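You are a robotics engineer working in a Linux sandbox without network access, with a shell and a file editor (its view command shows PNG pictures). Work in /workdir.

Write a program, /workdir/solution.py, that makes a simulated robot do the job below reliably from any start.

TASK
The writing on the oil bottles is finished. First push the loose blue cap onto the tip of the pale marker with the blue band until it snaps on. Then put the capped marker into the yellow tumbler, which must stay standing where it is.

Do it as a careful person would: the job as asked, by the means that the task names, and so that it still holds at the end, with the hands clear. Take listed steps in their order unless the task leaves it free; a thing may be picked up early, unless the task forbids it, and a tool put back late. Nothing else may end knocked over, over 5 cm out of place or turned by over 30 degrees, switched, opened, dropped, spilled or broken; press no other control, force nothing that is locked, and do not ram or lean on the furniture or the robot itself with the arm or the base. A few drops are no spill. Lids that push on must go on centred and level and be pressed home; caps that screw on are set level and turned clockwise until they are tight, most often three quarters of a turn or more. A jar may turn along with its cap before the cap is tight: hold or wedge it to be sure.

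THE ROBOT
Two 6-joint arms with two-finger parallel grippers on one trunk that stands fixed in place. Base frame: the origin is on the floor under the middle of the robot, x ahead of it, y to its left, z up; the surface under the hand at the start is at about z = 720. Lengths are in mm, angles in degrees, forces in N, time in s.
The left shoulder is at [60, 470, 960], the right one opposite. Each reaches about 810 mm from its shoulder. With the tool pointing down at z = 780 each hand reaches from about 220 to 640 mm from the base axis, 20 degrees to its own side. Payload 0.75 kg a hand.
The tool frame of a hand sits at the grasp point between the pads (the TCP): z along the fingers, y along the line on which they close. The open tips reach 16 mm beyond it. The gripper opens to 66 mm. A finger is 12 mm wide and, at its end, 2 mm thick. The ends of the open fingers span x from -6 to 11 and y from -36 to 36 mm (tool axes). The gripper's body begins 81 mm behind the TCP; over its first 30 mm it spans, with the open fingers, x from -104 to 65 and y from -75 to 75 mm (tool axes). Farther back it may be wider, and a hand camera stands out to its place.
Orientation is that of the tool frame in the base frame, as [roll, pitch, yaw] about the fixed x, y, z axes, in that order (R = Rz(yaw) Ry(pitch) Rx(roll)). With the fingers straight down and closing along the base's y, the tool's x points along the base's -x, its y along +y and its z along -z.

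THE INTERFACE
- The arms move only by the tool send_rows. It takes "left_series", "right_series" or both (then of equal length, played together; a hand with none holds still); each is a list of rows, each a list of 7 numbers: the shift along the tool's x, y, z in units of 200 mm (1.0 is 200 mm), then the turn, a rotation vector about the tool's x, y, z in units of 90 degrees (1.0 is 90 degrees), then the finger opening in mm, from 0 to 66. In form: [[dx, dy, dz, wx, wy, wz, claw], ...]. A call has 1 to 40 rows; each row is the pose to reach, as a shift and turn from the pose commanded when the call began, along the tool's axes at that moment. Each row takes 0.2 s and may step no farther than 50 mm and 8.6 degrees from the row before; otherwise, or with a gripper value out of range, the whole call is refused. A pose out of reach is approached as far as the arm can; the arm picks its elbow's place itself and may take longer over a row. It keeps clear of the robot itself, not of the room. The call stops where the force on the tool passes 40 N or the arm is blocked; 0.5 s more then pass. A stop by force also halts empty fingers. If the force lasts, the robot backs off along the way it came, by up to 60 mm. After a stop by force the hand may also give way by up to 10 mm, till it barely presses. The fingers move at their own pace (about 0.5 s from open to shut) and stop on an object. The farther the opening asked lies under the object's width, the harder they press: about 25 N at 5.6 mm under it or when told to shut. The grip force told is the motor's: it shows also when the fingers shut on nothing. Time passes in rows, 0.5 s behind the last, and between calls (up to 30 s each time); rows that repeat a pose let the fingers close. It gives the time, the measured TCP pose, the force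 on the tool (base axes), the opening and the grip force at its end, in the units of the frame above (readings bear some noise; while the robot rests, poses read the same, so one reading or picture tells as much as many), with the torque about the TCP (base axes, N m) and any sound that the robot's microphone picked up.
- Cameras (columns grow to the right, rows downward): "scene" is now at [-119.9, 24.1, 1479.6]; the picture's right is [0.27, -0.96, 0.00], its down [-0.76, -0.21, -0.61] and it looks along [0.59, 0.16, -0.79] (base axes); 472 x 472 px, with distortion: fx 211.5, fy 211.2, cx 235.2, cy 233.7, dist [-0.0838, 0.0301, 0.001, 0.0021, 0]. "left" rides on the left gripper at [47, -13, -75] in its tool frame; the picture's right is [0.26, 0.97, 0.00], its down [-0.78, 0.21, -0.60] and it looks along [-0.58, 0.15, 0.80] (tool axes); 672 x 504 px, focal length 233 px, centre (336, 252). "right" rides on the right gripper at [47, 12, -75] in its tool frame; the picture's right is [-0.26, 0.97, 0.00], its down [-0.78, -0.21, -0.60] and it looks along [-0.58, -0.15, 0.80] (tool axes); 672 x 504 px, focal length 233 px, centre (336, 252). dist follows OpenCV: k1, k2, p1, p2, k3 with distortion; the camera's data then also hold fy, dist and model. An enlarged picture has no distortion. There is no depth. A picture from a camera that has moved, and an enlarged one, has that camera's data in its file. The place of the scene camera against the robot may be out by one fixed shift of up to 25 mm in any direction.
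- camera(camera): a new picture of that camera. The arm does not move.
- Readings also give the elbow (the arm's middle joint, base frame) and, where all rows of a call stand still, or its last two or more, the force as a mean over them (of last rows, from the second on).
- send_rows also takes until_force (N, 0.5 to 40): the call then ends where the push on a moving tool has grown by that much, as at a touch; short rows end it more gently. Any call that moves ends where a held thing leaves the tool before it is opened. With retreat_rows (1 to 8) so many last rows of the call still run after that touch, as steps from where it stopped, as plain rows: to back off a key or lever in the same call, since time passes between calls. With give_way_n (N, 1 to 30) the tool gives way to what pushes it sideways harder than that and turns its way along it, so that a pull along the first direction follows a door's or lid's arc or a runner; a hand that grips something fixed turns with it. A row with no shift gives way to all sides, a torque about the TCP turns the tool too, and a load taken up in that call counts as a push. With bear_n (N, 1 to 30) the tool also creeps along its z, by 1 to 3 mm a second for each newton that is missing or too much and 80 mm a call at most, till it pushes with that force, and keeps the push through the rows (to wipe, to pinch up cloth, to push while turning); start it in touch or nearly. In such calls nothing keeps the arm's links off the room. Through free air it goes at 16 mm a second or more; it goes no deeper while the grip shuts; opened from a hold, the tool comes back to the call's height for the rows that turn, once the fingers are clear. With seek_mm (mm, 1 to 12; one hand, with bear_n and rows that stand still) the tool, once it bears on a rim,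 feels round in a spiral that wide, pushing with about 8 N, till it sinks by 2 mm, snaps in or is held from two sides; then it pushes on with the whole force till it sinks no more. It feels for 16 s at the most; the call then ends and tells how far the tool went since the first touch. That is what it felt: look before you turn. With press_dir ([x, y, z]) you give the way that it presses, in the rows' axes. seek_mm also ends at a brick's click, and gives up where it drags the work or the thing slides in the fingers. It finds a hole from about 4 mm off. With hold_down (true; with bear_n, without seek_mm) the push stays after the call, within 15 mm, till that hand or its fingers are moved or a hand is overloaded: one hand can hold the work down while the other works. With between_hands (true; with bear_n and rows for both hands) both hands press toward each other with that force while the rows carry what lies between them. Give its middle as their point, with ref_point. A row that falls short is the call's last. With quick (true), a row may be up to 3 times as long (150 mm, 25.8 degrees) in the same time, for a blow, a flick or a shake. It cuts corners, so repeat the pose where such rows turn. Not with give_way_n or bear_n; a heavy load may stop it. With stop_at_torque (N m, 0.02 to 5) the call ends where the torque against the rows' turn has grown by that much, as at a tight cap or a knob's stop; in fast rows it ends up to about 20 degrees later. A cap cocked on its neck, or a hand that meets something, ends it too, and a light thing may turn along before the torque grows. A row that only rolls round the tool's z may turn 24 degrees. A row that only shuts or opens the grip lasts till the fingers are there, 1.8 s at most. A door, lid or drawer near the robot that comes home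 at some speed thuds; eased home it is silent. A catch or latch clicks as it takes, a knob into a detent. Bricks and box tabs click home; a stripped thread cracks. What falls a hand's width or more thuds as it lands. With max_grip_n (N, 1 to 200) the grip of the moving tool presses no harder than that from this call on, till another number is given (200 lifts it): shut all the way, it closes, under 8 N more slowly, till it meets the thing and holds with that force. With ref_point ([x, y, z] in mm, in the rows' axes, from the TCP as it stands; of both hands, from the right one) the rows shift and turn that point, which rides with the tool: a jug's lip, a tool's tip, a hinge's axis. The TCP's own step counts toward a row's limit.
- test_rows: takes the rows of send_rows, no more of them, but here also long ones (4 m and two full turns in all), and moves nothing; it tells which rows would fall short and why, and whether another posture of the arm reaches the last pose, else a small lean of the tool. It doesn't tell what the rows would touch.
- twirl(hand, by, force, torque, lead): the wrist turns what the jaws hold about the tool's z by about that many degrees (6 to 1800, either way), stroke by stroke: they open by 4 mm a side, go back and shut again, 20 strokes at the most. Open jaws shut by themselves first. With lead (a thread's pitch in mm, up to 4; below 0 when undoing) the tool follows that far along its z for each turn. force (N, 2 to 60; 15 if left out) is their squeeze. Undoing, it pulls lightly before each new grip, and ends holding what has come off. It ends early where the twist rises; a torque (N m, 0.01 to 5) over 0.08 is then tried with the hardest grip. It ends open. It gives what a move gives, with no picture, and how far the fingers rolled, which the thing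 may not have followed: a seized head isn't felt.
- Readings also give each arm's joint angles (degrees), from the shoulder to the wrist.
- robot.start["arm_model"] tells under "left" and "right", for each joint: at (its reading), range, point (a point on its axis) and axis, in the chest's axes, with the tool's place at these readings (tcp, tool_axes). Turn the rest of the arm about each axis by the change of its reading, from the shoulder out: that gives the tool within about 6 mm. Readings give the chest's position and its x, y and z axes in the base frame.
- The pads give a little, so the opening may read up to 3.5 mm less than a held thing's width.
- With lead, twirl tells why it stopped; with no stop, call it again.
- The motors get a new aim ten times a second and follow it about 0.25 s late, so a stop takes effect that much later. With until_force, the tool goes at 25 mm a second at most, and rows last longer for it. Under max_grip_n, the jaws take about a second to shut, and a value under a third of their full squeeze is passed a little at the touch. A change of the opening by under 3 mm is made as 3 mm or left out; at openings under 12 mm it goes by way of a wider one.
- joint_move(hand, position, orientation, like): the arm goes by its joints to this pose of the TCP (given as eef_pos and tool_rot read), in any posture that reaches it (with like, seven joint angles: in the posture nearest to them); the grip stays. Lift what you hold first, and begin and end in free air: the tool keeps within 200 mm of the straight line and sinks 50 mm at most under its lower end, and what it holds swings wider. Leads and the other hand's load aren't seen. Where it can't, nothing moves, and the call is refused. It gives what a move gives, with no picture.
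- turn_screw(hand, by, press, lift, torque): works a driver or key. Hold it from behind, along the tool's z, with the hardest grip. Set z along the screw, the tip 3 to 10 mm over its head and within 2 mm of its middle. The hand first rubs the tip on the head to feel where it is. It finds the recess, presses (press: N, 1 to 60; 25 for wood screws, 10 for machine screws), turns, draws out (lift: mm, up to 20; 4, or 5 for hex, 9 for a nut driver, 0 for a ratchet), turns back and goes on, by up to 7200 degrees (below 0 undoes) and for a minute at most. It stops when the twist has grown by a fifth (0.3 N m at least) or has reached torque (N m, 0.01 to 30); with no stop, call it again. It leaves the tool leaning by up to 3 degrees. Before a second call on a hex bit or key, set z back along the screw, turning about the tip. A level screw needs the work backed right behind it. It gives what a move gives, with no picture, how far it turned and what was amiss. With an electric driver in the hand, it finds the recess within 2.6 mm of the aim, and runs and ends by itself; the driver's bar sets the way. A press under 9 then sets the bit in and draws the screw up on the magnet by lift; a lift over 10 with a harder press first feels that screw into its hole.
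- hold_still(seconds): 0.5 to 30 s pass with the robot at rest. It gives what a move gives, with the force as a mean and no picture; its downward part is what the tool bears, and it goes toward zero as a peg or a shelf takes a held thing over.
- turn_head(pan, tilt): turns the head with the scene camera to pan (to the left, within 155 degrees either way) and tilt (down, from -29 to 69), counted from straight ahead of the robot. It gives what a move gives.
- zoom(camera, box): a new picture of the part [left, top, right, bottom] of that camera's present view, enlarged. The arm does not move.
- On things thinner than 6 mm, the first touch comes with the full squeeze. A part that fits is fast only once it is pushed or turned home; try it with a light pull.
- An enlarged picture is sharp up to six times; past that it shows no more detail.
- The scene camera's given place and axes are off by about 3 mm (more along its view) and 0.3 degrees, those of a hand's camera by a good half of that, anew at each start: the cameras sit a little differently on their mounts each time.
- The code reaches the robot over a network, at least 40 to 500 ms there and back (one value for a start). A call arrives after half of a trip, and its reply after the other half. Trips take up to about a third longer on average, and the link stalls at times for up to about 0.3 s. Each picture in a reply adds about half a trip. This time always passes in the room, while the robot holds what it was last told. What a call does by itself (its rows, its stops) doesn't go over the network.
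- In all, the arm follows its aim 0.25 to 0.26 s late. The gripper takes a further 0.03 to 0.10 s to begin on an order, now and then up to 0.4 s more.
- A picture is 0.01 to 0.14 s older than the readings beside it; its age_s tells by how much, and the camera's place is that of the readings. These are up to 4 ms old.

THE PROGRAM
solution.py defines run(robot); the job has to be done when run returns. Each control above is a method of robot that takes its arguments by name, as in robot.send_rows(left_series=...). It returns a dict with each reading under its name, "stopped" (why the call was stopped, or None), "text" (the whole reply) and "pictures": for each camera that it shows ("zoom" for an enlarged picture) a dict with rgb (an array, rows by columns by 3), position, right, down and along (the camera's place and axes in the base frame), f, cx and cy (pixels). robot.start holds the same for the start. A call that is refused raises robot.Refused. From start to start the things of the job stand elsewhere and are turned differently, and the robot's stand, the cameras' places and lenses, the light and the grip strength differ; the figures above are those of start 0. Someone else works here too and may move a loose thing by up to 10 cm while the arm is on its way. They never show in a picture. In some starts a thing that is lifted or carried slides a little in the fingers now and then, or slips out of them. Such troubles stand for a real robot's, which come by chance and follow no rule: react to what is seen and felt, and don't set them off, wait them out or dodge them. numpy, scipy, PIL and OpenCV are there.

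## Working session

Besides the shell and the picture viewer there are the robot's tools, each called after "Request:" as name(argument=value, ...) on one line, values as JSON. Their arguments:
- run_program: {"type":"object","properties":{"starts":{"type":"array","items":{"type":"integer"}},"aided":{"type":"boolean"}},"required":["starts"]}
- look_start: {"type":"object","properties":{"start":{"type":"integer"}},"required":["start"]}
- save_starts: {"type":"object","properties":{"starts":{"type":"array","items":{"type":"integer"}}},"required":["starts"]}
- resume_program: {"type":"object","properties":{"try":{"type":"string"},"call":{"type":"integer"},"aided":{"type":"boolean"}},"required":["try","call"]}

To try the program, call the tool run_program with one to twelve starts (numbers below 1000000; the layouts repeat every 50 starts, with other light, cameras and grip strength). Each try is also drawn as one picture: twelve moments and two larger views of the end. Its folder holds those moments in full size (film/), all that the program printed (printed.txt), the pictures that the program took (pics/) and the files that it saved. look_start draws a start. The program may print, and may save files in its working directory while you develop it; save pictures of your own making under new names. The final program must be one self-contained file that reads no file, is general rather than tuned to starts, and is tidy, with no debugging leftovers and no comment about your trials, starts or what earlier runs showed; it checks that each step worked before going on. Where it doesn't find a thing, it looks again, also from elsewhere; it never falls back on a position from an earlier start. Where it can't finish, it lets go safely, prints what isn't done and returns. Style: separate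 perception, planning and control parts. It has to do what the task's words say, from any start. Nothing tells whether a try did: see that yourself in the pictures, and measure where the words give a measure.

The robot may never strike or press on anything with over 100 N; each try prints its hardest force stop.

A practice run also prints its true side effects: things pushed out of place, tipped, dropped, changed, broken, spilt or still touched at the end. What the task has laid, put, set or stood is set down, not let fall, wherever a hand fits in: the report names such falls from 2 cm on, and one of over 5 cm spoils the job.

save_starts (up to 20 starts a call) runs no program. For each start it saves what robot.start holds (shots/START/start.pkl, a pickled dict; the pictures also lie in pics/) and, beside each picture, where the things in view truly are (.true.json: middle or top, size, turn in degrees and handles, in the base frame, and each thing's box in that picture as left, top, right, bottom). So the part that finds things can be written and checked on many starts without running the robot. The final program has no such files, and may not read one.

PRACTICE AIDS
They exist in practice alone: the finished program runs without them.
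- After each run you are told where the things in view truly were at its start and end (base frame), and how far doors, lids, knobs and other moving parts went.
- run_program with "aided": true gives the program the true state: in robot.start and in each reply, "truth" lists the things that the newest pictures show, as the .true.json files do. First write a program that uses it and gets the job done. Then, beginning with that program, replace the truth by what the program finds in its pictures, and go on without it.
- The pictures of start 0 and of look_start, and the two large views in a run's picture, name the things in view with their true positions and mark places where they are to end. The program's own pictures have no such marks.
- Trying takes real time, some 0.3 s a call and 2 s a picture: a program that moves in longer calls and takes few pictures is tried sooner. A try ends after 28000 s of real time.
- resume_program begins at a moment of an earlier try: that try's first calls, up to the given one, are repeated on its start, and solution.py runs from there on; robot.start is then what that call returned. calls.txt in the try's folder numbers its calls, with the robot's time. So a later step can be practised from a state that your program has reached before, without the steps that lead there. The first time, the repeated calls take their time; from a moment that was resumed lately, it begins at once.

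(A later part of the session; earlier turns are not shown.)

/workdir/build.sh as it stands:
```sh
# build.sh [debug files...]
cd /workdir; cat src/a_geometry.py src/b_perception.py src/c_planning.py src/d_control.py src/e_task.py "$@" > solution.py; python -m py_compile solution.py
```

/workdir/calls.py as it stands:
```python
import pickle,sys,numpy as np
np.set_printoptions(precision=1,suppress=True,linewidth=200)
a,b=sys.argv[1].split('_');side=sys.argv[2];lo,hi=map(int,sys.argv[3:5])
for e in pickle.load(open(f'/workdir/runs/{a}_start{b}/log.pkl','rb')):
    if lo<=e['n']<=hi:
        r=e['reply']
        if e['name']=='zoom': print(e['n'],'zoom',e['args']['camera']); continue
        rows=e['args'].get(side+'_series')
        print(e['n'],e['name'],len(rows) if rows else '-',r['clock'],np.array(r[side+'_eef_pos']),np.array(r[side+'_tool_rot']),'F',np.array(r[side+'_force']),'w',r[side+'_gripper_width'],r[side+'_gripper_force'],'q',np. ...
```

```bash
cd /workdir; ls runs | tail -30; cut -c1-220 runs/015_start0/debug.txt | tail -90
```

```text
012_start7
012_start8
012_start9
013_start10
013_start12
013_start7
014_start11
014_start13
014_start14
014_start15
014_start16
014_start17
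014_start18
014_start19
014_start3
014_start5
014_start6
014_start8
015_start0
015_start1
015_start14
015_start15
015_start16
015_start18
015_start2
015_start3
015_start4
015_start69
015_start8
015_start9
  rear [357.9 -76.9 722.5] [ -7.    7.  -56.4]
   F 6 [ 0.   0.1  0.1 -0.1 -0.   0.1] [12.9, 10.5, 9.2] [0.6, -0.4, 1.3]
   F 9 [ 0.1 -0.3  0.2 -0.1  0.  -0.1] [7.1, 5.0, 11.6] [-0.9, -0.2, 1.5]
   F 12 [ 0.1 -0.2  0.3 -0.1 -0.   0.2] [8.5, 5.4, 14.9] [0.6, -0.1, 1.8]
   >> 75 send_rows None ['heard: snap']
   F 15 [ 0.6 -0.8  1.3 -0.   0.1  0.1] [9.6, 6.9, 17.4] [-1.2, -0.4, 1.6]
  fit 19 find_grip ['capped marker'] agree [[206]] differ [[17]]
  grip left [-1.3 -4.   2.2  0.2 -0.7  4.3] [-56.8   1.1   3.9] [55.9  0.3 12.5] 16.3
  fit 20 watch ['capped marker'] agree [[44], [210]] differ [[22], [16]]
   left grip step [ 0.   0.   0.   0.1 -0.1  0.3] offsets [ 0.5 -0.1 -0.2 -0.7  0.8  1.4 13.1 -4.   1.2]
  rear [349.5  20.8 752.6] [-50.1 -27.8  -0.8]
fetch capped marker cost 0.5
  fit 21 confirm ['tumbler'] agree [[186]] differ [[14]]
  fit 22 confirm ['capped marker'] agree [[85]] differ [[15]]
  fit 23 sight ['capped marker', 'tumbler'] agree [[133, 0], [53, 25]] differ [[10, 0], [9, 0]]
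  offsets left [ 0.4 -0.1  0.  -1.2  1.5  1.8 16.9 -3.9  1.6] sd [0.7 0.6 0.7 0.5 0.5 0.9 5.7 4.9 3.5]
  fit 24 sight ['capped marker'] agree [[166]] differ [[20]]
  offsets left [ 0.4 -0.1  0.  -1.4  1.2  1.8 17.2 -4.1  1.6] sd [0.7 0.6 0.8 0.5 0.7 1.2 5.6 4.9 3.6]
  at [-0.7 -0.  -1.2  0.2 -0.1 -0.1] 30.1
  fit 25 find_grip ['capped marker'] agree [[119]] differ [[20]]
  grip left [-3.2 -0.9 -0.3 -0.6  1.  10.3] [-96.7   2.4  69.9] [ 49.1  -0.5 -29.6] 16.3
  fit 26 confirm ['tumbler'] agree [[108]] differ [[6]]
   >> 103 send_rows stopped in row 5 (left hand): the held thing left the tool; the commanded pose is now the measured one []
Trouble: the left hand was stopped: stopped in row 5 (left hand): the held thing left the tool; the commanded pose is now the measured one
  fit 27 confirm ['tumbler'] agree [[104]] differ [[1]]
survey 25 {'tumbler': array([400.3, 228.7, 790.6]), 'capped marker': array([359.2,  48.4, 729.3])}
fetch capped marker cost 4.1
  move cost 0.0 left
  fit 28 confirm ['tumbler'] agree [[185]] differ [[15]]
  fit 29 confirm ['capped marker'] agree [[89]] differ [[19]]
  fit 30 sight ['capped marker'] agree [[183]] differ [[6]]
  offsets left [ 0.5 -0.1  0.  -0.5  1.8  1.7 17.5 -3.4  1.5] sd [0.8 0.6 0.8 0.6 0.8 1.4 6.2 5.6 3.9]
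  fit 31 sight ['capped marker'] agree [[233]] differ [[19]]
  offsets left [ 0.5  0.  -0.  -0.8  1.7  1.9 18.3 -2.7  1.3] sd [0.8 0.6 0.8 0.5 1.  1.3 6.1 5.3 3.9]
  at [ 0.6  0.3 -0.1 -0.1  0.2  0.1] 30.1
  fit 32 find_grip ['capped marker'] agree [[188]] differ [[9]]
  grip left [ 3.2  1.5 -1.3  1.  -1.2  5.7] [62.   0.7  4.6] [-57.3   0.2   1.4] 16.3
  fit 33 find_grip ['capped marker'] agree [[191]] differ [[7]]
  grip left [ 0.8  0.5 -0.2  0.2 -0.4  4.3] [62.2  0.7  3.7] [-57.3   0.2   1.9] 16.3
  fit 34 watch ['capped marker'] agree [[33], [199]] differ [[17], [9]]
   left grip step [ 0.1  0.  -0.   0.  -0.  -0.3] offsets [ 0.5  0.  -0.  -0.9  1.7  1.9 18.4 -2.8  1.3]
  rear [348.2  22.7 757.4] [-49.6 -28.7  -0.5]
fetch capped marker cost 0.5
  fit 35 confirm ['tumbler'] agree [[187]] differ [[13]]
  fit 36 confirm ['capped marker'] agree [[82]] differ [[14]]
  fit 37 sight ['capped marker', 'tumbler'] agree [[132, 0], [55, 29]] differ [[5, 0], [4, 0]]
  offsets left [ 0.5 -0.  -0.1 -1.5  1.6  2.  18.  -3.2  1.6] sd [0.8 0.6 0.8 0.6 0.7 1.1 6.2 5.5 4.1]
  fit 38 sight ['capped marker'] agree [[144]] differ [[35]]
  offsets left [ 0.4  0.  -0.1 -1.4  1.3  1.9 17.8 -3.8  1.4] sd [0.8 0.6 0.8 0.5 0.8 1.3 6.2 5.3 4.1]
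  at [ 0.2 -0.5 -1.2  0.3 -0.1  0.2] 30.4
   >> 147 send_rows stopped in row 5 (left hand): the held thing left the tool; the commanded pose is now the measured one []
Trouble: the left hand was stopped: stopped in row 5 (left hand): the held thing left the tool; the commanded pose is now the measured one
  fit 39 confirm ['tumbler'] agree [[94]] differ [[8]]
survey 25 {'tumbler': array([400.1, 228.9, 790.5]), 'capped marker': array([401.3,  59.7, 729.3])}
fetch capped marker cost 0.5
  fit 40 confirm ['tumbler'] agree [[186]] differ [[14]]
  fit 41 confirm ['capped marker'] agree [[88]] differ [[15]]
  fit 42 sight ['capped marker', 'tumbler'] agree [[135, 0], [56, 23]] differ [[6, 6], [6, 38]]
  offsets left [ 0.4  0.  -0.1 -1.3  1.6  1.8 18.  -3.7  1.5] sd [0.8 0.6 0.8 0.5 0.7 1.  6.3 5.2 4.1]
  fit 43 sight ['capped marker'] agree [[161]] differ [[20]]
  offsets left [ 0.3 -0.  -0.1 -1.5  1.3  1.8 18.2 -4.   1.5] sd [0.8 0.6 0.9 0.5 0.8 1.3 6.3 5.2 4.1]
  at [ 0.4  0.5 -1.4  0.1  0.  -0. ] 29.8
   >> 169 send_rows stopped in row 5 (left hand): the held thing left the tool; the commanded pose is now the measured one []
Trouble: the left hand was stopped: stopped in row 5 (left hand): the held thing left the tool; the commanded pose is now the measured one
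  fit 44 confirm ['tumbler'] agree [[107]] differ [[7]]
survey 25 {'tumbler': array([400.1, 229. , 790.5]), 'capped marker': array([394.6,  60.7, 729.3])}
fetch capped marker cost 0.5
  fit 45 confirm ['tumbler'] agree [[184]] differ [[16]]
  fit 46 confirm ['capped marker'] agree [[88]] differ [[13]]
  fit 47 sight ['capped marker', 'tumbler'] agree [[117, 24], [41, 80]] differ [[24, 2], [18, 5]]
  offsets left [ 0.4  0.1 -0.1 -1.4  1.8  1.8 19.2 -5.1  2.1] sd [0.8 0.6 0.9 0.4 0.7 1.  6.4 5.1 4. ]
  fit 48 sight ['capped marker'] agree [[159]] differ [[23]]
  offsets left [ 0.3  0.1 -0.1 -1.7  1.5  1.8 19.3 -5.1  2.1] sd [0.8 0.6 0.9 0.5 0.8 1.3 6.4 5.1 4. ]
  at [-0.8  0.  -0.4  0.1 -0.2 -0.1] 29.8
  fit 49 find_grip ['capped marker'] agree [[104]] differ [[14]]
  grip left [-0.6  0.2 -0.3  0.5 -0.1 -0.3] [-97.9   0.3  67. ] [ 49.7   0.4 -28.5] 16.3
  fit 50 confirm ['tumbler'] agree [[104]] differ [[8]]
  fit 51 find_grip ['capped marker'] agree [[83]] differ [[36]]
  grip left [ 0.8 -4.  -1.1 -1.7 -0.3 -0.6] [-97.1   2.2  70.7] [ 48.9  -0.4 -29.8] 16.3
stow [ -0.  -13.9  55.6] [ -3.3 -40.2 -40.7] gap 12.330480573386161
  fit 52 watch ['capped marker', 'tumbler'] agree [[36, 171], [77, 74]] differ [[25, 15], [44, 0]]
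   left grip step [ 0.2  0.4  0.5  0.1 -0.1 -0.3] offsets [ 0.3  0.2 -0.6 -1.   2.1  2.3 18.4 -3.2  3.9]
  rear [ 398.6  212.9 1028.1] [ -0.1 -13.3  55.7]
  fit 53 watch ['capped marker', 'tumbler'] agree [[5, 159], [42, 65]] differ [[59, 13], [30, 1]]
   left grip step [-0.  -1.1  0.9 -0.7  0.   0.1] offsets [ 0.1  0.5 -0.8 -0.8  2.3  1.7 20.2 -2.2  1.7]
  rear [398.  207.4 925. ] [  0.9 -13.6  55.7]
blue 64.3501054589958
  fit 54 confirm ['tumbler'] agree [[186]] differ [[14]]
Done: the capped marker stands in the tumbler.
SUM force ['15'] [' snap'] worst [(0.35, (53, 'watch')), (0.62, (52, 'watch'))] ['blue 64.3']
```

```bash
cd /workdir; for d in runs/01[0-5]*; do n=$(grep -c "left the tool; the commanded pose is now the measured one \[" $d/debug.txt 2>/dev/null); echo "$d $n $(grep '^  at' $d/debug.txt 2>/dev/null| tail -1)"; done; python calls.py 015_0 left 92 104;  python calls.py 015_0 left 140 148; python calls.py 015_0 left 164 170;
```

```text
runs/010_start0  
runs/011_start0  
runs/012_start1  
runs/012_start10  
runs/012_start11  
runs/012_start12  
runs/012_start2  
runs/012_start3  
runs/012_start4  
runs/012_start5  
runs/012_start6  
runs/012_start7  
runs/012_start8  
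runs/012_start9  
runs/013_start10  
runs/013_start12  
runs/013_start7  
runs/014_start11 0   at [ 0.1 -2.8 -4.4  0.3 -0.  -0.3] 39.3
runs/014_start13 0   at [-0.8 -0.6 -1.  -0.  -0.1 -0.3] 40.2
runs/014_start14 0   at [ 1.1 -0.6 -2.3  0.3  0.2  0.1] 40.2
runs/014_start15 0   at [ 1.8  1.9  0.9 -0.2  0.1 -0.1] 39.4
runs/014_start16 0   at [ 3.  -2.8 -2.   0.4  0.3  0. ] 40.3
runs/014_start17 0   at [ 0.5 -0.7 -1.4  0.2  0.1 -0.1] 40.2
runs/014_start18 1   at [ 0.   1.5 -0.4 -0.1 -0.1  0.1] 40.3
runs/014_start19 0   at [-2.1 -3.3 -5.4  0.3 -0.1 -0.1] 40.3
runs/014_start3 2   at [-0.5  0.7 -6.2 -0.3 -0.2 -0.2] 38.9
runs/014_start5 0   at [-0.2  0.   0.  -0.2  0.  -0.3] 40.2
runs/014_start6 0   at [ 0.9 -3.7 -7.5  0.5  0.2  0.2] 41.2
runs/014_start8 1   at [ 0.3 -0.2 -1.4  0.1 -0.2  0.1] 40.3
runs/015_start0 3   at [-0.8  0.  -0.4  0.1 -0.2 -0.1] 29.8
runs/015_start1 0   at [-1.   1.1 -1.6 -0.  -0.1  0. ] 30.3
runs/015_start14 0   at [ 1.9 -2.1 -2.1  0.3  0.4  0.2] 30.2
runs/015_start15 0   at [-0.4  0.9 -3.  -0.2 -0.3 -0.1] 30.2
runs/015_start16 0   at [ 1.3 -0.6 -1.1 -0.1  0.1  0.1] 29.7
runs/015_start18 0   at [ 0.4 -0.1  0.2 -0.2 -0.1 -0.1] 30.4
runs/015_start2 0   at [ 0.1 -0.5 -1.1  0.2  0.1 -0.3] 30.2
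runs/015_start3 2   at [ 0.5 -0.7 -0.2 -0.  -0.1  0. ] 30.4
runs/015_start4 0   at [ 0.2 -1.4  0.7  0.1  0.1 -0.3] 30.2
runs/015_start69 0   at [ 0.9  1.4  1.  -0.3 -0.1  0.2] 30.2
runs/015_start8 1   at [-4.6 -2.  -2.2  0.2 -0.5 -0.1] 30.1
runs/015_start9 0   at [ 1.4 -0.9 -3.1  0.1  0.3  0.1] 30.4
92 zoom scene
93 zoom left
94 zoom left
95 send_rows 9 165.6 [333.   18.  767.1] [-176.8   29.8 -149. ] F [ 1.1 -1.2 -0.7] w 40.3 0.1 q [ 69.7  51.5  70.6 -33.4  64.4 116.3] 
96 zoom left
97 send_rows 7 168.7 [341.2  26.6 741.2] [-177.7   30.5 -149.4] F [ 3.5 -8.8 -2.6] w 40.3 0.2 q [ 68.8  54.4  70.8 -34.9  62.5 117.3] 
98 send_rows 5 170.6 [342.9  28.6 738.1] [-177.6   30.7 -149.4] F [ 2.6 -5.  -0.1] w 30.1 0.1 q [ 68.5  54.6  71.2 -35.3  61.9 117.6] 
99 send_rows 4 172.3 [342.7  28.6 738.1] [-177.6   30.6 -149.4] F [-0.4  1.8 -0.2] w 16.3 25.1 q [ 68.5  54.6  71.2 -35.1  61.9 117.5] 
100 send_rows 7 175.0 [330.8  24.5 770.8] [-178.3   30.6 -149.6] F [ 3.9 -9.1 -5.3] w 16.3 25.4 q [ 69.9  50.9  71.4 -33.5  65.9 116. ] 
101 zoom left
102 zoom scene
103 send_rows 39 179.3 [332.3  24.1 869.1] [-178.9   31.1 -149.8] F [ 2.9 -9.1  2.5] w 0.0 17.5 q [ 69.9  41.9  68.2 -31.6  76.9 109. ] stopped in row 5 (left hand): the held thing left 
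104 hold_still - 180.8 [332.3  24.2 868.9] [-178.9   31.1 -149.8] F [ 2.9 -7.   2.5] w 0.0 18.0 q [ 69.9  41.9  68.2 -31.7  76.8 109. ] 
140 send_rows 10 245.6 [328.6  17.1 765.3] [-176.8   35.9 -148.8] F [-1.1  3.  -0.5] w 40.3 0.0 q [ 72.1  53.9  68.8 -38.8  68.3 120.6] 
141 zoom left
142 send_rows 7 248.7 [339.5  23.9 740.1] [-177.4   36.2 -148.7] F [-0.4  1.3 -2.3] w 40.3 0.2 q [ 70.8  56.8  68.4 -39.8  66.3 121.4] 
143 send_rows 4 250.5 [339.3  25.3 739.2] [-177.4   36.6 -148.8] F [ 3.6 -7.2 -5.8] w 40.3 0.1 q [ 70.9  56.8  68.9 -40.2  66.2 121.8] 
144 send_rows 4 252.3 [338.3  25.2 740.7] [-177.2   36.2 -148.5] F [  4.9 -13.7  -4.6] w 40.3 0.0 q [ 70.9  56.5  69.1 -39.9  66.1 122. ] 
145 send_rows 5 254.2 [341.   26.2 737.7] [-177.2   36.5 -149.1] F [ 3.2 -9.4 -4.1] w 30.4 0.1 q [ 70.7  56.8  69.3 -40.5  65.5 121.8] 
146 send_rows 4 255.9 [340.8  26.7 737.5] [-177.2   36.6 -148.9] F [  5.6 -16.2   0.1] w 16.3 25.1 q [ 70.7  56.7  69.4 -40.6  65.5 122. ] 
147 send_rows 7 258.3 [328.1  22.7 776.5] [-177.6   36.6 -148.6] F [ 2.2 -7.2  0.4] w 0.0 17.8 q [ 72.1  52.3  69.8 -38.8  69.9 120.3] stopped in row 5 (left hand): the held thing left 
148 hold_still - 259.8 [328.1  22.8 776.4] [-177.7   36.6 -148.6] F [ 1.1 -4.5  0.2] w 0.0 17.9 q [ 72.1  52.3  69.8 -38.8  69.9 120.3] 
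164 send_rows 7 287.7 [331.4  27.  742.5] [-177.2   30.5 -149.9] F [ 0.   0.5 -2.1] w 40.0 0.1 q [ 69.8  53.1  73.2 -35.3  61.4 118.5] 
165 send_rows 4 289.4 [330.8  29.6 740.2] [-178.1   30.5 -150.3] F [-4.2 13.   0.4] w 40.0 0.0 q [ 69.7  53.3  73.3 -35.   61.7 118.1] 
166 send_rows 4 291.2 [331.7  27.9 740.9] [-177.6   30.5 -150.4] F [ 0.3  0.2 -2.8] w 40.0 0.0 q [ 69.7  53.2  73.4 -35.3  61.2 118.2] 
167 send_rows 5 293.1 [332.5  29.9 738. ] [-177.6   30.5 -150.1] F [-4.5 12.1 -0.1] w 29.8 0.1 q [ 69.5  53.5  73.6 -35.5  60.9 118.6] 
168 send_rows 4 294.9 [332.5  29.9 738.2] [-177.5   30.5 -149.9] F [ 1.6 -6.3  0.4] w 16.3 25.0 q [ 69.5  53.4  73.6 -35.4  61.  118.7] 
169 send_rows 7 297.2 [323.3  24.  778.8] [-177.5   30.5 -149.9] F [ 2.2 -6.8 -0.5] w 0.0 19.6 q [ 70.7  48.9  73.6 -33.9  65.2 116.7] stopped in row 5 (left hand): the held thing left 
170 hold_still - 298.6 [323.2  24.1 778.7] [-177.5   30.6 -150. ] F [ 2.  -5.7 -1. ] w 0.0 19.8 q [ 70.7  48.9  73.6 -33.9  65.2 116.7] 
```

```bash
cd /workdir; for r in 014_start3 014_start8 014_start14 014_start18 015_start3 015_start8 015_start14 015_start18 015_start2 015_start9; do echo "== $r"; grep -E "^fetch|move cost|^  at|^  grip|^Trouble|^stand|^stow" runs/$r/debug.txt | cut -c1-130; done
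```

```text
== 014_start3
fetch cap cost 0.0
  at [ 0.2 -0.3 -1.5  0.   0.   0.3] 39.9
  grip right [-0.5  1.  -1.  -0.2  1.6 -0.6] [ 1.8 -0.9 -1.4] [-1.6 -0.3 57.3] 18.5
fetch marker cost 0.0
  at [ 0.1 -0.3  1.4 -0.   0.1  0.1] 39.9
  grip left [ 0.5  0.4 -0.4 -0.3 -0.5 -0.1] [-52.2   0.4  -6.6] [55.   0.3 16.1] 16.2
stand [356.7 -57.6 720. ] [ -5.6   5.6 -56.7]
  grip left [ 6.  -0.   1.6  0.1 -7.2  0. ] [-49.    0.4 -11.8] [52.5  0.2 22.9] 16.2
Trouble: the right hand can't get over the marker
  grip left [ 0.1 -0.   0.1 -0.  -0.1  0. ] [-49.1   0.4 -11.7] [52.6  0.2 22.8] 16.2
  grip right [ 0.2  0.   0.3 -0.1 -0.2  0.1] [ 1.6 -1.  -1.2] [-1.4 -0.4 57.3] 18.5
Trouble: there is no place to stand the marker
  grip left [ 0.1 -0.   0.  -0.  -0.1  0.1] [-49.    0.4 -11.7] [52.6  0.2 22.8] 16.2
  grip right [ 0.1  0.   0.2  0.  -0.1  0.2] [ 1.4 -1.  -1. ] [-1.3 -0.3 57.3] 18.5
Trouble: there is no place to stand the marker
  grip right [-0.6 -0.1 -0.7 -0.   0.7 -1.9] [ 2.  -0.9 -1.7] [-1.9 -0.4 57.3] 18.5
fetch cap cost 0.0
  at [-0.3  0.7 -0.4 -0.1  0.1  0. ] 40.3
  grip right [-0.7  1.  -0.7 -0.4  1.1 -1.5] [ 2.3 -1.  -1.9] [-1.2 -0.4 57.3] 18.5
  grip left [ 1.   0.   0.  -0.  -1.7 -0. ] [-48.6   0.4 -12.6] [51.8  0.3 24.4] 16.2
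fetch marker cost 0.0
  at [ 0.7  0.1  0.6  0.2  0.1 -0. ] 40.3
  grip left [ 0.7  0.8  0.9  0.2 -0.1 -0.1] [-52.1   0.8  -5.9] [55.  -0.2 16. ] 16.2
stand [356.7 -57.6 720. ] [ -5.6   5.6 -56.7]
  grip left [ 6.  -0.4  0.4 -0.3 -6.5  0. ] [-50.1   0.4 -11.5] [52.8  0.2 22.2] 16.2
Trouble: the right hand can't get over the marker
  grip right [-1.  -0.4  0.7 -0.4  1.1  1. ] [ 3.3 -0.7 -1.2] [-2.3 -0.8 57.2] 18.5
fetch cap cost 0.0
  at [ 0.3  0.4 -0.8 -0.1  0.1  0. ] 40.3
  grip right [-1.2  0.9 -1.2 -0.4  1.7 -1.3] [ 2.3 -0.9 -2.3] [-1.8 -0.4 57.3] 18.5
  grip left [-0.7  0.   3.4  0.  -0.6 -0.1] [-47.4   0.4  -9.4] [52.7  0.2 22.5] 16.2
fetch marker cost 0.0
  at [ 0.2  0.  -0.6 -0.  -0.1  0.3] 40.3
  grip left [ 0.7  0.8 -0.7  0.1 -0.3 -0.2] [-53.    0.8  -4.8] [55.  -0.1 16. ] 16.2
stand [356.7 -57.6 720. ] [ -5.6   5.6 -56.7]
  grip left [ 0.9 -0.2 -0.1 -0.1 -0.4 -0. ] [-52.8   0.6  -5.7] [54.9  0.  16.4] 16.2
  grip right [-0.7 -0.2  1.7 -0.2  0.4  0.5] [ 3.  -0.8 -0.6] [-2.2 -0.7 57.3] 18.5
  grip left [-0.1  0.8  0.2  0.4  0.4  2.8] [-53.2   0.4  -4.4] [55.2  0.3 15.5] 16.2
fetch capped marker cost 0.0
  at [-1.6  2.4 -0.4 -0.4 -0.2 -0.1] 40.3
Trouble: the left hand was stopped: stopped in row 7 (left hand): the held thing left the tool; the commanded pose is now the meas
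fetch capped marker cost 0.4
  at [-0.   1.2 -5.6 -0.4 -0.4 -0. ] 39.3
Trouble: the left hand was stopped: stopped in row 7 (left hand): the held thing left the tool; the commanded pose is now the meas
fetch capped marker cost 0.5
  at [-0.5  0.7 -6.2 -0.3 -0.2 -0.2] 38.9
  grip left [-0.4 -0.2 -0.9 -0.6  0.1 -1.7] [-97.9  -0.4  74.4] [ 49.8   0.5 -28.3] 16.2
stow [13.9  0.  55.6] [ 41.5  -0.3 -39.5] gap 16.33321161032716
  grip left [-0.5  1.1 -0.8  0.4  0.2 -4.4] [-98.   -0.   75.8] [ 49.6   0.4 -28.7] 16.2
== 014_start8
fetch cap cost 1.4
  at [-1.2  0.1 -1.5 -0.  -0.1  0. ] 40.0
  grip right [-3.4  1.3  1.7 -1.3 -0.1  2.3] [2.  3.1 3.5] [-13.9   1.1  55.6] 18.5
fetch marker cost 0.9
  at [ 0.2  0.4 -1.5 -0.1 -0.1  0.1] 40.0
Trouble: the left hand was stopped: stopped in row 7 (left hand): the held thing left the tool; the commanded pose is now the meas
  grip right [-0.   0.   0.1  0.   0.1 -0.4] [2.  3.1 3.6] [-13.9   1.   55.6] 18.5
fetch marker cost 0.8
  at [ 1.  -0.7  0.2  0.1  0.2 -0. ] 40.0
  grip left [ 14.    4.    3.9   2.3 -18.   -0.5] [-45.4   2.  -16.1] [47.4  0.2 32.2] 16.4
Trouble: there is no place to stand the marker
  grip left [ 0.5 -0.   0.2 -0.  -0.4  0. ] [-44.9   1.9 -16.4] [47.2  0.3 32.5] 16.4
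  grip right [-0.   0.  -0.   0.1  0.1 -0.3] [2.  3.2 3.6] [-13.8   0.8  55.6] 18.5
Trouble: there is no place to stand the marker
  grip right [-0.  -0.   0.   0.   0.  -0.1] [2.  3.2 3.6] [-13.8   0.8  55.6] 18.5
fetch cap cost 0.0
  at [-0.7 -0.8  1.8  0.2 -0.3 -0. ] 39.6
  grip right [ 2.8 -3.3  1.1 -0.1 -0.1 -1.7] [-0.5  3.3 -2.6] [ 0.4 -0.1 57.3] 18.5
  grip left [ 5.8  1.3  0.2  1.3 -6.2 -0. ] [-41.3   2.3 -21.2] [43.3 -0.1 37.5] 16.4
fetch marker cost 0.2
  at [-0.6 -0.7 -0.4  0.1  0.1 -0.1] 40.3
  grip left [ 1.8  2.5 -0.6  0.3 -2.  -0.4] [-51.9   2.2  -6.7] [54.5  0.  17.7] 16.4
stand [326.  -81.4 720. ] [ -5.6   5.6 -56.7]
  grip left [  8.1   1.    0.9   1.4 -10.1  -0. ] [-48.5   1.9 -14.2] [50.5  0.3 27.1] 16.4
Trouble: the right hand can't get over the marker
  grip left [ 0.4 -0.1  0.2 -0.1 -0.3 -0. ] [-48.5   1.8 -14. ] [50.5  0.4 27. ] 16.4
  grip right [-0.3 -0.1 -0.3 -0.1  0.2 -0.2] [-0.3  3.5 -2.9] [ 0.2 -0.1 57.3] 18.5
Trouble: there is no place to stand the marker
  grip left [-0. -0. -0. -0.  0.  0.] [-48.5   1.8 -14. ] [50.5  0.4 27. ] 16.4
  grip right [ 0.  -0.   0.  -0.  -0.   0.1] [-0.3  3.5 -2.9] [ 0.2 -0.1 57.3] 18.5
Trouble: there is no place to stand the marker
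  grip right [-0.   0.  -0.  -0.1  0.  -0.2] [-0.3  3.4 -2.9] [ 0.2 -0.2 57.3] 18.5
fetch cap cost 0.0
  at [-1.3 -0.9  2.   0.3 -0.3  0.1] 39.6
  grip right [ 2.  -3.3  1.3 -0.1 -0.  -0.6] [ 0.7  3.3 -2.5] [ 0.4 -0.1 57.3] 18.5
  grip left [ 3.6  0.8  2.7  1.  -4.7 -0. ] [-44.4   2.1 -16. ] [48.1  0.1 31.1] 16.4
fetch marker cost 0.2
  at [ 2.2  0.6 -2.6 -0.4  0.6 -0.3] 40.3
  grip left [ 1.2  2.8 -0.5  0.5 -1.4 -0.7] [-54.7   2.6  -4.4] [54.5 -0.2 17.7] 16.4
stand [326.  -81.4 720. ] [ -5.6   5.6 -56.7]
  grip left [ 1.8 -1.  -0.1 -0.9 -1.8  0. ] [-54.3   1.2  -6. ] [54.   0.9 19.2] 16.4
  grip right [-0.2 -0.2 -0.4 -0.1  0.   0.3] [ 0.9  3.5 -3. ] [ 0.4 -0.2 57.3] 18.5
  grip left [-0.1  0.1  0.4 -0.3 -0.2  0.4] [-54.9   1.2  -4.2] [54.4  1.1 17.9] 16.4
fetch capped marker cost 1.6
Trouble: the capped marker is not where it was
fetch capped marker cost 1.7
Trouble: the left hand was stopped: stopped in row 6 (left hand): the force on the tool passed its limit at 40 N (the readings are
fetch capped marker cost 1.5
  at [ 0.3 -0.2 -1.4  0.1 -0.2  0.1] 40.3
  grip left [ 1.   2.5 -0.3  0.3 -0.1 -1.7] [-98.8   2.7  70.4] [ 49.7  -0.3 -28.5] 16.4
stow [ -6.9 -12.   55.6] [-11.6 -39.9 -39.4] gap 13.219818662889423
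  grip left [-2.1  1.  -0.8  0.4  0.9  5. ] [-98.4   3.   72.8] [ 49.2  -0.4 -29.3] 16.4
== 014_start14
fetch cap cost 0.0
  at [-0.2  0.9 -0.9 -0.2  0.2  0.1] 40.0
  grip right [-0.5  1.1 -0.9 -0.5  2.   0.4] [ 2.6 -1.1 -1.8] [-1.9 -0.7 57.3] 18.7
fetch marker cost 0.4
  at [-0.7  0.4 -0.4 -0.  -0.3  0. ] 39.8
  grip left [ 10.4   2.4   2.9   0.2 -16.9  -0.2] [-49.1   2.4  -6.9] [52.1 -0.2 23.9] 16.2
Trouble: there is no place to stand the marker
  grip left [ 0.2  0.   0.2 -0.  -0.3  0.1] [-48.8   2.4  -7. ] [51.9 -0.1 24.2] 16.2
  grip right [-0.7 -0.1  0.1  0.   0.7 -3.6] [ 3.3 -0.9 -1.7] [-2.6 -0.7 57.2] 18.6
Trouble: there is no place to stand the marker
  grip right [-0.3 -0.1 -0.4 -0.1  0.3 -0.1] [ 3.6 -0.8 -2.1] [-2.9 -0.7 57.2] 18.6
fetch cap cost 0.0
  at [-1.3 -0.3  0.6  0.1 -0.4 -0.1] 39.5
  grip right [-2.   0.9  0.6 -0.6  2.5 -0.2] [ 4.6 -0.9 -1.8] [-2.1 -0.6 57.3] 18.6
  grip left [ 0.3 -0.  -0.   0.  -0.2 -0. ] [-48.7   2.4  -7.3] [51.9 -0.1 24.4] 16.2
fetch marker cost 0.0
  at [ 0.6  0.2  0.2 -0.1  0.   0.3] 40.2
  grip left [ 1.2  2.8 -0.3  0.5 -0.4 -0.3] [-53.2   2.8  -6.4] [55.  -0.5 16.2] 16.2
stand [356.2 -84.1 720. ] [ -5.6   5.6 -56.7]
  grip left [ 0.2 -0.2 -0.1 -0.2 -0.1  0.1] [-53.2   2.6  -6.7] [54.9 -0.3 16.3] 16.2
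  grip right [ 0.1  0.   2.4  0.1 -0.2  0. ] [ 4.4 -0.9  0.6] [-1.9 -0.6 57.3] 18.6
  grip left [ 1.2  1.1  0.9 -0.   0.3 -1.5] [-53.5   2.4  -3.9] [55.2 -0.1 15.3] 16.2
fetch capped marker cost 0.0
Trouble: the capped marker is not where it was
fetch capped marker cost 0.0
  at [ 1.1 -0.6 -2.3  0.3  0.2  0.1] 40.2
  grip left [-3.5  0.6 -3.  -0.3  0.4  0.1] [97.   2.6 80.9] [-46.5  -0.  -33.4] 16.0
stow [12.   6.9 55.6] [ 34.9  12.9 -43.6] gap 14.926061851667868
  grip left [ 0.1 -0.5 -0.5 -0.6  0.2  0.1] [97.5  2.2 80.9] [-46.8   0.3 -33. ] 16.2
== 014_start18
fetch cap cost 0.0
  at [-0.7 -1.3  0.3  0.1  0.2 -0. ] 40.0
  grip right [-0.4  1.   0.   0.6 -0.3 -0.8] [ 1.9  1.  -1.5] [-0.4 -0.6 57.3] 19.5
fetch marker cost 0.2
  at [-1.2 -1.5  1.  -0.  -0.1  0.1] 40.0
Trouble: the left hand was stopped: stopped in row 5 (left hand): the held thing left the tool; the commanded pose is now the meas
  grip right [ 0.1  0.1 -0.2  0.2 -0.2 -1.1] [ 2.   1.1 -1.7] [-0.6 -0.8 57.3] 19.5
fetch marker cost 0.2
  at [ 0.9 -2.5  2.6  0.2  0.1 -0. ] 40.0
  grip left [ 0.4  2.5  0.5 -0.2 -0.6  0.2] [-54.6   2.5  -1.1] [56.6  0.2  8.7] 16.4
stand [348.3 -80.  720. ] [ -5.6   5.6 -56.7]
  grip left [ 2.8 -0.5 -0.2 -0.2 -1.3 -0. ] [-54.4   2.   -3.8] [56.4  0.4  9.9] 16.4
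  grip right [-0.3 -0.   0.4 -0.1  0.6 -0.6] [ 1.7  1.  -1.3] [-0.  -0.7 57.3] 19.5
Trouble: the marker is not seen where it should be
  grip left [-0.2  0.5  0.5  0.3 -0.7  0. ] [-54.7   2.6  -0.7] [56.7  0.1  8.4] 16.4
  grip right [-0.3 -0.1  0.2 -0.1  0.9  0.2] [ 1.7  1.  -1.3] [ 0.5 -0.5 57.3] 19.5
stand [348.3 -80.  720. ] [ -5.6   5.6 -56.7]
  grip left [ 0.1 -0.   0.  -0.  -0.1  0. ] [-54.7   2.6  -0.8] [56.7  0.1  8.5] 16.4
  grip right [-0.1 -0.   0.1  0.1 -0.2  1. ] [ 1.6  1.  -1.2] [ 0.3 -0.6 57.3] 19.5
  grip left [ 0.  -0.7  4.8  1.3 -0.4  5.5] [-50.1   2.7  -1.5] [56.2  0.  11.1] 16.4
fetch capped marker cost 0.0
  at [ 0.   1.5 -0.4 -0.1 -0.1  0.1] 40.3
  grip left [ 2.7 -2.6  0.4 -0.5 -0.1  0.3] [93.3  3.  80.2] [-46.2  -0.1 -33.9] 16.4
stow [  6.9 -12.   55.6] [ 12.4 -34.6 -44. ] gap 14.957034796144555
  grip left [ 1.2 -5.7 -1.2 -2.5 -0.4  0.1] [91.   5.  85.3] [-44.7  -0.9 -35.8] 16.4
== 015_start3
fetch cap cost 0.0
  at [-0.5 -0.3  0.7  0.1 -0.2  0.1] 30.0
  grip right [-0.8  0.8 -0.8 -0.2  1.6 -0.5] [ 2.4 -0.8 -3.2] [-1.4 -0.2 57.3] 18.5
fetch marker cost 0.0
  at [-0.1  0.2 -0.6 -0.1 -0.  -0. ] 30.0
  grip left [ 0.3  0.1 -0.4 -0.2 -0.2  0.1] [-61.9   0.1   0.1] [56.7  0.2  8.1] 16.2
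  grip left [ 0.1  1.3  0.   0.7 -0.1  0. ] [-61.8   1.4   0. ] [56.7 -0.4  8.2] 16.2
stand [311.7 -57.6 720. ] [ -5.6   5.6 -56.7]
  grip right [-0.6 -0.4  1.9 -0.7  0.8  1. ] [ 3.  -0.4 -1.3] [-2.2 -0.9 57.3] 18.5
  grip left [ 0.1  0.8  0.1  0.1  0.1 -4.3] [-62.   -0.1   0.6] [56.8  0.4  7.6] 16.2
fetch capped marker cost 0.0
  at [-0.7  0.6 -2.5 -0.1  0.   0.2] 30.4
  grip left [ 0.6  0.9 -0.1 -0.  -0.2  0.5] [-90.5   0.6  79.6] [ 46.4  -0.2 -33.6] 16.2
Trouble: the left hand was stopped: stopped in row 5 (left hand): the held thing left the tool; the commanded pose is now the meas
fetch capped marker cost 0.4
  at [-0.2  1.4 -2.4 -0.2 -0.2 -0.4] 30.0
  grip left [-1.7 -0.3 -1.1 -0.7  0.6 -2. ] [-98.6  -1.6  70.4] [ 49.7   0.9 -28.5] 16.2
Trouble: the left hand was stopped: stopped in row 4 (left hand): the held thing left the tool; the commanded pose is now the meas
fetch capped marker cost 5.0
  move cost 0.0 left
  at [ 0.4 -1.4 -0.4  0.5  0.  -0.1] 30.0
  grip left [ 2.4 -3.2  1.5 -5.1 -3.2  5.9] [59.3 -0.6  4.2] [-57.    0.6   5.9] 16.2
  grip left [-1.   1.3 -4.2  2.   1.3  4.7] [63.7 -0.2  5.3] [-57.2   0.2   3.5] 16.2
fetch capped marker cost 0.0
  at [ 0.5 -0.7 -0.2 -0.  -0.1  0. ] 30.4
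  grip left [-0.5  0.3 -2.2 -0.  -0.2 -0.2] [95.7  0.4 78.5] [-46.5   0.2 -33.5] 16.2
  grip left [ 2.7 -5.5 -0.4 -3.1 -1.4 -0.2] [99.6 -0.8 73.9] [-48.4   0.8 -30.7] 16.2
  grip left [-1.   2.   0.1  1.   0.4  0.1] [98.3 -0.4 75.6] [-47.8   0.6 -31.6] 16.2
stow [13.9  0.  55.6] [ 38.7   0.6 -42.2] gap 14.122234122233955
== 015_start8
fetch cap cost 1.4
  at [-0.7 -0.1  1.  -0.1  0.   0.2] 30.1
  grip right [-2.9  1.8  2.7 -0.9 -0.   3.2] [1.3 3.2 1.4] [-14.2   0.7  55.5] 18.5
fetch marker cost 2.0
  at [-0.6  0.9 -2.   0.  -0.2 -0.3] 30.1
  grip left [ 1.8  3.4  2.1  0.9 -2.2 -0.4] [-49.    3.4   2.7] [56.6 -0.9  8.8] 16.4
  grip left [ 0.7 -0.8  1.3 -0.8 -0.6  0. ] [-47.7   2.6   2.2] [56.5 -0.1  9.4] 16.4
stand [326.  -81.4 720. ] [ -5.6   5.6 -56.7]
  grip right [ 0.1  0.2 -0.4  0.1 -0.3  0. ] [1.6 3.3 1.1] [-14.5   0.8  55.4] 18.5
  grip left [ 0.1 -0.2  0.1  0.1 -0.2  3.3] [-47.9   2.8   3.6] [56.7 -0.2  8.1] 16.4
fetch capped marker cost 1.8
  at [ 0.6 -0.8 -4.1  0.3 -0.2  0.2] 30.4
  grip left [-3.7  0.4 -0.1  0.   0.7  1.2] [-98.9   3.7  70.9] [ 49.5  -0.7 -28.8] 16.0
Trouble: the left hand was stopped: stopped in row 6 (left hand): the held thing left the tool; the commanded pose is now the meas
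fetch capped marker cost inf
  move cost 0.1 right
  at [-0.2 -0.7 -1.   0.   0.  -0.5] 29.9
  grip right [ 5.7 -4.8 -0.4 -0.8 -2.7 -0.2] [61.1  4.7  3. ] [-57.2  -0.7   2.6] 16.4
  grip right [ 0.3 -0.  -0.   0.  -0.1 -0.5] [61.1  4.7  2.7] [-57.2  -0.7   2.8] 16.4
fetch capped marker cost 0.3
  at [-4.6 -2.  -2.2  0.2 -0.5 -0.1] 30.1
  grip left [ 1.7  4.5  0.5  1.2 -0.2 -0.8] [-85.9   4.5  78.1] [ 46.2  -1.2 -33.9] 16.2
  grip left [-0.7 -0.3 -0.4 -0.2  0.3  0.3] [-85.8   4.2  78.9] [ 46.   -1.  -34.1] 16.2
stow [ -0.  -13.9  55.6] [  1.5 -36.4 -44.3] gap 14.447305511371855
== 015_start14
fetch cap cost 0.0
  at [ 0.8  0.7 -0.8 -0.3  0.3  0.2] 30.1
  grip right [-0.2  1.4 -0.6 -0.5  1.3 -1.1] [ 1.4 -1.4 -1.7] [-1.6 -0.5 57.3] 18.4
fetch marker cost 0.2
  at [-0.8 -1.1 -2.6  0.  -0.1  0. ] 30.1
  grip left [ 1.1  2.3 -0.1  0.3 -0.4 -0.4] [-61.4   2.3   1.4] [56.7 -0.3  8.4] 16.2
  grip left [ 3.6  0.1  0.8  0.  -1.7  0. ] [-60.1   2.3  -2. ] [56.4 -0.3 10.1] 16.2
stand [356.2 -84.  720. ] [ -5.6   5.6 -56.7]
  grip right [-0.7 -0.3  1.6 -0.1  1.2  0.2] [ 2.  -1.1 -0.1] [-2.7 -0.6 57.2] 18.4
  grip left [ 0.2  0.7  0.1  0.3  0.1 -0.3] [-60.5   2.    2.2] [56.7 -0.   8. ] 16.2
fetch capped marker cost 0.0
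  at [ 1.9 -2.1 -2.1  0.3  0.4  0.2] 30.2
  grip left [-4.2 -1.6 -4.2 -1.2  1.1  0.4] [96.8  3.4 79.6] [-46.9  -0.6 -32.9] 16.2
  grip left [ 5.  11.1 -0.1  5.3 -2.5  1. ] [89.9  2.6 89.6] [-43.3  -0.1 -37.5] 16.2
  grip left [ 0.   0.2  0.1  0.2 -0.   0.1] [89.7  2.6 89.7] [-43.2  -0.1 -37.6] 16.2
stow [ 4.  -6.9 56.7] [ 14.3 -34.8 -43.2] gap 17.108784816622872
== 015_start18
fetch cap cost 0.0
  at [ 0.3 -0.4  0.3  0.   0.  -0. ] 29.9
  grip right [-0.6  1.   0.9  0.9  0.3 -1. ] [ 0.3  0.9 -1.5] [ 0.2 -0.9 57.3] 19.5
fetch marker cost 0.0
  at [-0.4  1.  -2.3 -0.  -0.2 -0.1] 29.9
  grip left [ 1.1  3.9  0.8  0.8 -0.9 -0.6] [-60.3   3.9   1.4] [56.7 -0.8  8.5] 16.4
  grip left [ 0.1 -0.2 -0.  -0.2 -0.1 -0. ] [-60.3   3.7   1.3] [56.6 -0.6  8.6] 16.4
stand [348.3 -80.  720. ] [ -5.6   5.6 -56.7]
  grip right [-0.1 -0.   0.2  0.   0.4 -0.4] [ 0.2  0.9 -1.3] [ 0.6 -0.9 57.3] 19.5
  grip left [ 0.  -1.3  2.  -0.1 -0.2 -1. ] [-58.7   3.    2.3] [56.7  0.   8.6] 16.4
fetch capped marker cost 0.0
  at [ 0.4 -0.1  0.2 -0.2 -0.1 -0.1] 30.4
  grip left [ 6.3  5.7  0.4  3.3 -1.9 -0. ] [97.1  6.4 71.5] [-48.2  -1.9 -30.9] 16.4
  grip left [ -1.8 -11.6   0.2  -5.8   1.1  -0.2] [90.8  4.4 81.2] [-44.9  -0.7 -35.6] 16.4
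  grip left [ 0.1 -0.2 -0.1  0.   0.   0.6] [90.7  4.5 81.4] [-44.9  -0.7 -35.6] 16.4
stow [12.   6.9 55.6] [ 34.7   7.2 -45. ] gap 12.817869370511822
== 015_start2
fetch cap cost 0.0
  at [ 0.2 -0.6 -2.   0.1  0.2 -0.1] 30.0
  grip right [ 2.1 -3.3  2.5 -0.3 -1.1 -1. ] [-1.   3.1  2.6] [ 1.  -0.3 57.3] 18.7
fetch marker cost 0.0
  at [ 0.8  0.  -1.6  0.  -0.1 -0.2] 30.0
  grip left [ 0.2 -1.8 -0.1 -0.4  0.   0.2] [-62.7  -1.8   1.4] [56.8  0.4  7.8] 16.4
  grip left [ 5.8  1.5  0.8  0.9 -5.  -0. ] [-61.1  -0.3  -4.2] [55.9 -0.5 12.8] 16.4
  grip left [-3.1 -1.1  0.3 -0.6  1.4 -0. ] [-61.4  -1.4  -1.1] [56.1  0.1 11.4] 16.4
stand [339.7 -50.4 720. ] [ -5.6   5.6 -56.7]
  grip right [ 0.5  0.1  0.6  0.2 -0.3 -1.3] [-1.5  3.   3.2] [ 1.3 -0.  57.3] 18.7
  grip left [  1.9   3.2   1.5  -0.2  -0.1 -10.9] [-61.1  -1.4   4.6] [56.4  0.1 10.1] 16.4
fetch capped marker cost 0.0
  at [-0.2  1.7 -2.1 -0.2  0.  -0.1] 30.2
  grip left [-0.6  0.5 -0.9 -0.2 -0.2  0.4] [-92.3  -0.8  79.3] [ 46.5  -0.2 -33.5] 16.2
Trouble: the capped marker is not seen in the left hand
Trouble: the capped marker is not seen in the left hand
  grip left [ 7.2 12.6  1.8  6.5 -3.8  0.1] [-82.4  -0.9  90. ] [ 41.7  -0.3 -39.3] 16.4
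  grip left [-0.2 -0.1  0.9  0.   0.   0.1] [-81.9  -1.1  89.3] [ 41.6  -0.3 -39.4] 16.4
fetch capped marker cost 0.0
  at [ 0.1 -0.5 -1.1  0.2  0.1 -0.3] 30.2
  grip left [ 3.4  2.3  0.2 -0.1 -0.7 -0.5] [92.5 -2.3 80.4] [-46.3   0.7 -33.8] 16.4
  grip left [ 1.8  4.1 -1.3  1.3 -0.6  0.4] [90.9 -2.4 84.8] [-45.4   0.7 -34.9] 16.4
stow [13.9  0.  55.6] [ 35.3   5.3 -44.8] gap 15.642234262019528
== 015_start9
fetch cap cost 0.0
  at [-0.3  0.1 -0.   0.  -0.1  0.1] 30.1
  grip right [ 0.2 -0.5  0.5 -0.8  1.9 -0.5] [ 1.9  0.5 -1.3] [-1.8 -0.8 57.3] 18.5
fetch marker cost 0.0
  at [ 1.1 -1.  -2.4  0.1 -0.  -0.1] 30.4
  grip left [ 0.3 -2.4 -0.3 -0.3  0.4  0.4] [-63.4  -2.4   1.9] [56.8  0.3  7.6] 16.4
  grip left [-2.1  1.2  2.3  0.7  0.5 -0.2] [-61.3  -1.2   4.3] [56.9 -0.4  7. ] 16.4
stand [392.  -11.3 720. ] [ -0.    8.  -56.7]
  grip right [ 0.7  0.2  1.   0.2 -0.8  0.2] [ 1.2  0.4 -0.4] [-1.  -0.6 57.3] 18.5
  grip left [ 0.2  4.2  1.3  0.5  0.3 -4.4] [-60.9  -2.1   9.1] [57.1  0.   4.9] 16.4
fetch capped marker cost 0.0
  at [-0.7  1.5 -2.4 -0.2  0.1  0.3] 30.4
  grip left [-1.7  0.  -1.6 -0.3 -0.2  1.3] [-92.1  -1.7  80. ] [ 46.6  -0.2 -33.4] 16.1
Trouble: the capped marker is not seen in the left hand
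Trouble: the capped marker is not seen in the left hand
  grip left [-1.2 26.3  4.1 12.9  0.4  0.5] [-73.4  -1.7  99.1] [ 37.9  -0.3 -42.9] 16.4
  grip left [-0.2 -0.1  0.6  0.   0.1 -5.1] [-73.1  -1.9  98.6] [ 37.9  -0.2 -42.9] 16.4
fetch capped marker cost 0.0
  at [ 1.4 -0.9 -3.1  0.1  0.3  0.1] 30.4
  grip left [ 2.3 -5.2 -1.1 -3.1 -0.4 -0.8] [96.1 -2.3 76.9] [-47.9   0.4 -31.5] 16.1
  grip left [-0.2  3.8 -0.1  1.7  0.2 -0.2] [94.1 -2.1 80.1] [-46.9   0.2 -32.9] 16.1
stow [13.9  0.  55.6] [ 37.5   1.1 -43.3] gap 15.630386717553115
```

```bash
cd /workdir; for r in 014_start5 014_start6 014_start11 014_start13 014_start16 014_start17 014_start19 015_start1 015_start4 015_start15 015_start16 015_start69; do echo "== $r"; grep -E "^fetch capped|^  at|^  grip left|^Trouble" runs/$r/debug.txt | tail -4| cut -c1-130; done; cat mkresume.py; cat runs/015_start4/calls.txt | tail -22
```

```text
== 014_start5
fetch capped marker cost 0.6
  at [-0.2  0.   0.  -0.2  0.  -0.3] 40.2
  grip left [-1.5 -0.4 -1.4  0.5  0.5  0.4] [-99.6  -0.6  67.9] [ 49.7   0.7 -28.5] 16.2
  grip left [ 4.2  1.8  0.5  0.9 -2.1 -0.1] [-97.    0.4  71.5] [ 48.5   0.2 -30.5] 16.2
== 014_start6
fetch capped marker cost 0.0
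  at [ 0.9 -3.7 -7.5  0.5  0.2  0.2] 41.2
  grip left [ 0.3  1.9  0.1 -1.   0.3  0.1] [91.7  1.  85.9] [-46.9   0.4 -33. ] 16.2
  grip left [-0.  -0.4 -0.4 -0.8  0.3 -0.1] [92.3  0.7 85.9] [-47.3   0.7 -32.3] 16.2
== 014_start11
fetch capped marker cost 0.9
  at [ 0.1 -2.8 -4.4  0.3 -0.  -0.3] 39.3
  grip left [-5.7 -0.5 -0.1 -1.1  3.4 -0.3] [96.   3.7 81. ] [-48.2  -1.6 -31. ] 16.3
  grip left [ 0.4 -0.2 -0.  -0.1 -0.2 -0.2] [96.   3.2 81.1] [-48.1  -1.3 -31.1] 16.3
== 014_start13
fetch capped marker cost 0.1
  at [-0.8 -0.6 -1.  -0.  -0.1 -0.3] 40.2
  grip left [ 0.6 -1.9 -0.2  0.1 -0.4 -0.4] [94.6  1.1 80.6] [-46.6  -0.4 -33.4] 16.0
  grip left [-0.3  0.4 -0.4  0.4  0.2 -0.6] [95.1  0.8 80.6] [-46.8  -0.1 -33.1] 16.0
== 014_start16
fetch capped marker cost 0.0
  at [ 3.  -2.8 -2.   0.4  0.3  0. ] 40.3
  grip left [-0.1  0.  -1.3 -1.1  1.8  1.2] [91.9  0.1 81.5] [-47.3  -0.7 -32.4] 16.0
  grip left [ 1.  -1.  -0.2 -0.6 -0.3  0.2] [92.1 -1.3 81.5] [-47.4  -0.1 -32.1] 16.0
== 014_start17
fetch capped marker cost 0.0
  at [ 0.5 -0.7 -1.4  0.2  0.1 -0.1] 40.2
  grip left [ 0.7  1.  -3.1  0.9 -0.7  0.8] [96.9  0.3 81. ] [-46.9  -0.3 -32.9] 16.0
  grip left [ 0.6  2.6 -0.3  1.6 -0.4  0.3] [98.6 -0.3 79. ] [-47.8   0.1 -31.6] 16.0
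== 014_start19
fetch capped marker cost 0.4
  at [-2.1 -3.3 -5.4  0.3 -0.1 -0.1] 40.3
  grip left [ 0.9 -0.4 -1.7 -0.3 -0.4  0.7] [-97.1   0.9  74.5] [ 49.7  -0.5 -28.6] 15.8
  grip left [ 0.3  1.1 -1.2  0.3 -0.   2.8] [-97.5   0.9  76.1] [ 49.5  -0.4 -28.8] 15.8
== 015_start1
fetch capped marker cost 0.2
  at [-1.   1.1 -1.6 -0.  -0.1  0. ] 30.3
  grip left [-0.2 -0.4 -0.4  0.2  0.4 -0. ] [-90.9   0.   78.4] [ 46.3   0.4 -33.8] 16.3
  grip left [ 0.4  0.4  0.2  0.2 -0.2  0.8] [-90.4   0.1  78.6] [ 46.1   0.4 -34. ] 16.3
== 015_start4
fetch capped marker cost 0.0
  at [ 0.2 -1.4  0.7  0.1  0.1 -0.3] 30.2
  grip left [ 3.7 -7.3 -4.4 -2.3 -0.9  1.6] [93.6  3.2 84.6] [-45.   -0.9 -35.5] 16.2
  grip left [-0.3 -0.4 -0.3  0.2  0.3  1. ] [93.6  3.  85.1] [-45.1  -0.6 -35.3] 16.2
== 015_start15
fetch capped marker cost 0.6
  at [-0.4  0.9 -3.  -0.2 -0.3 -0.1] 30.2
  grip left [ 1.7 -0.7 -0.4 -0.1 -0.1  0.5] [-98.    1.8  70.4] [ 49.6  -0.1 -28.8] 16.2
  grip left [ 0.7  0.9 -1.3  0.2 -0.1  0.5] [-98.5   2.   72. ] [ 49.4  -0.1 -29. ] 16.2
== 015_start16
fetch capped marker cost 1.9
  at [ 1.3 -0.6 -1.1 -0.1  0.1  0.1] 29.7
  grip left [ 0.9  3.9  0.3  0.9  0.2 -0.2] [89.9  1.3 83.6] [-45.8  -0.6 -34.4] 16.0
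  grip left [ 0.6  1.5  0.2  0.9 -0.4 -2.2] [88.9  1.5 84.7] [-45.2  -0.7 -35.2] 16.0
== 015_start69
  at [ 0.9  1.4  1.  -0.3 -0.1  0.2] 30.2
  grip left [-1.7  0.  -3.2 -0.   0.2 -0.6] [-101.7   -1.4   66.9] [ 49.6   0.2 -28.7] 16.2
  grip left [ 4.4  5.2 -0.5  2.4 -2.1  1. ] [-98.8  -0.6  73. ] [ 47.9  -0.2 -31.4] 16.2
  grip left [ 0.4 -0.1 -0.8 -0.1 -0.1  0. ] [-99.3  -0.2  73.6] [ 47.9  -0.4 -31.4] 16.2
# mkresume.py RUN state expfile : builds solution.py for resume_program
import sys,glob,pickle,base64,zlib,subprocess,numpy as np
run=glob.glob(f'/workdir/runs/{sys.argv[1]}*')[0]
root=run if len(sys.argv)<5 else glob.glob(f'/workdir/runs/{sys.argv[4]}*')[0]
start=pickle.load(open(root+'/start.pkl','rb'));state=pickle.load(open(f'{run}/state_{sys.argv[2]}.pkl','rb'))
for p in start['pictures'].values():
    p['rgb']=np.repeat(np.repeat(p['rgb'][::8,::8],8,0),8,1)
blob=base64.b64encode(zlib.compress(pickle.dumps((start,state)))).decode()
open('/workdir/tmp/tail.py','w').write(f'''
import base64, zlib
def run(robot):
    robot = Recorder(robot)
    start, state = pickle.loads(zlib.decompress(base64.b64decode("{blob}")))
    experiment(restore(robot, start, state), robot)
'''+open(sys.argv[3]).read())
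subprocess.run('bash build.sh src/debug.py tmp/tail.py',shell=True,cwd='/workdir')
92 123.8 s zoom
93 126.0 s send_rows
94 127.5 s send_rows
95 129.1 s send_rows
96 130.5 s send_rows
97 132.5 s send_rows
98 132.6 s zoom
99 132.8 s zoom
100 141.1 s send_rows
101 141.2 s zoom
102 141.4 s zoom
103 141.6 s zoom
104 143.5 s send_rows
105 147.1 s send_rows
106 147.2 s zoom
107 147.3 s zoom
108 150.6 s send_rows
109 152.0 s send_rows
110 155.1 s send_rows
111 155.2 s zoom
112 159.2 s send_rows
113 159.3 s zoom
```

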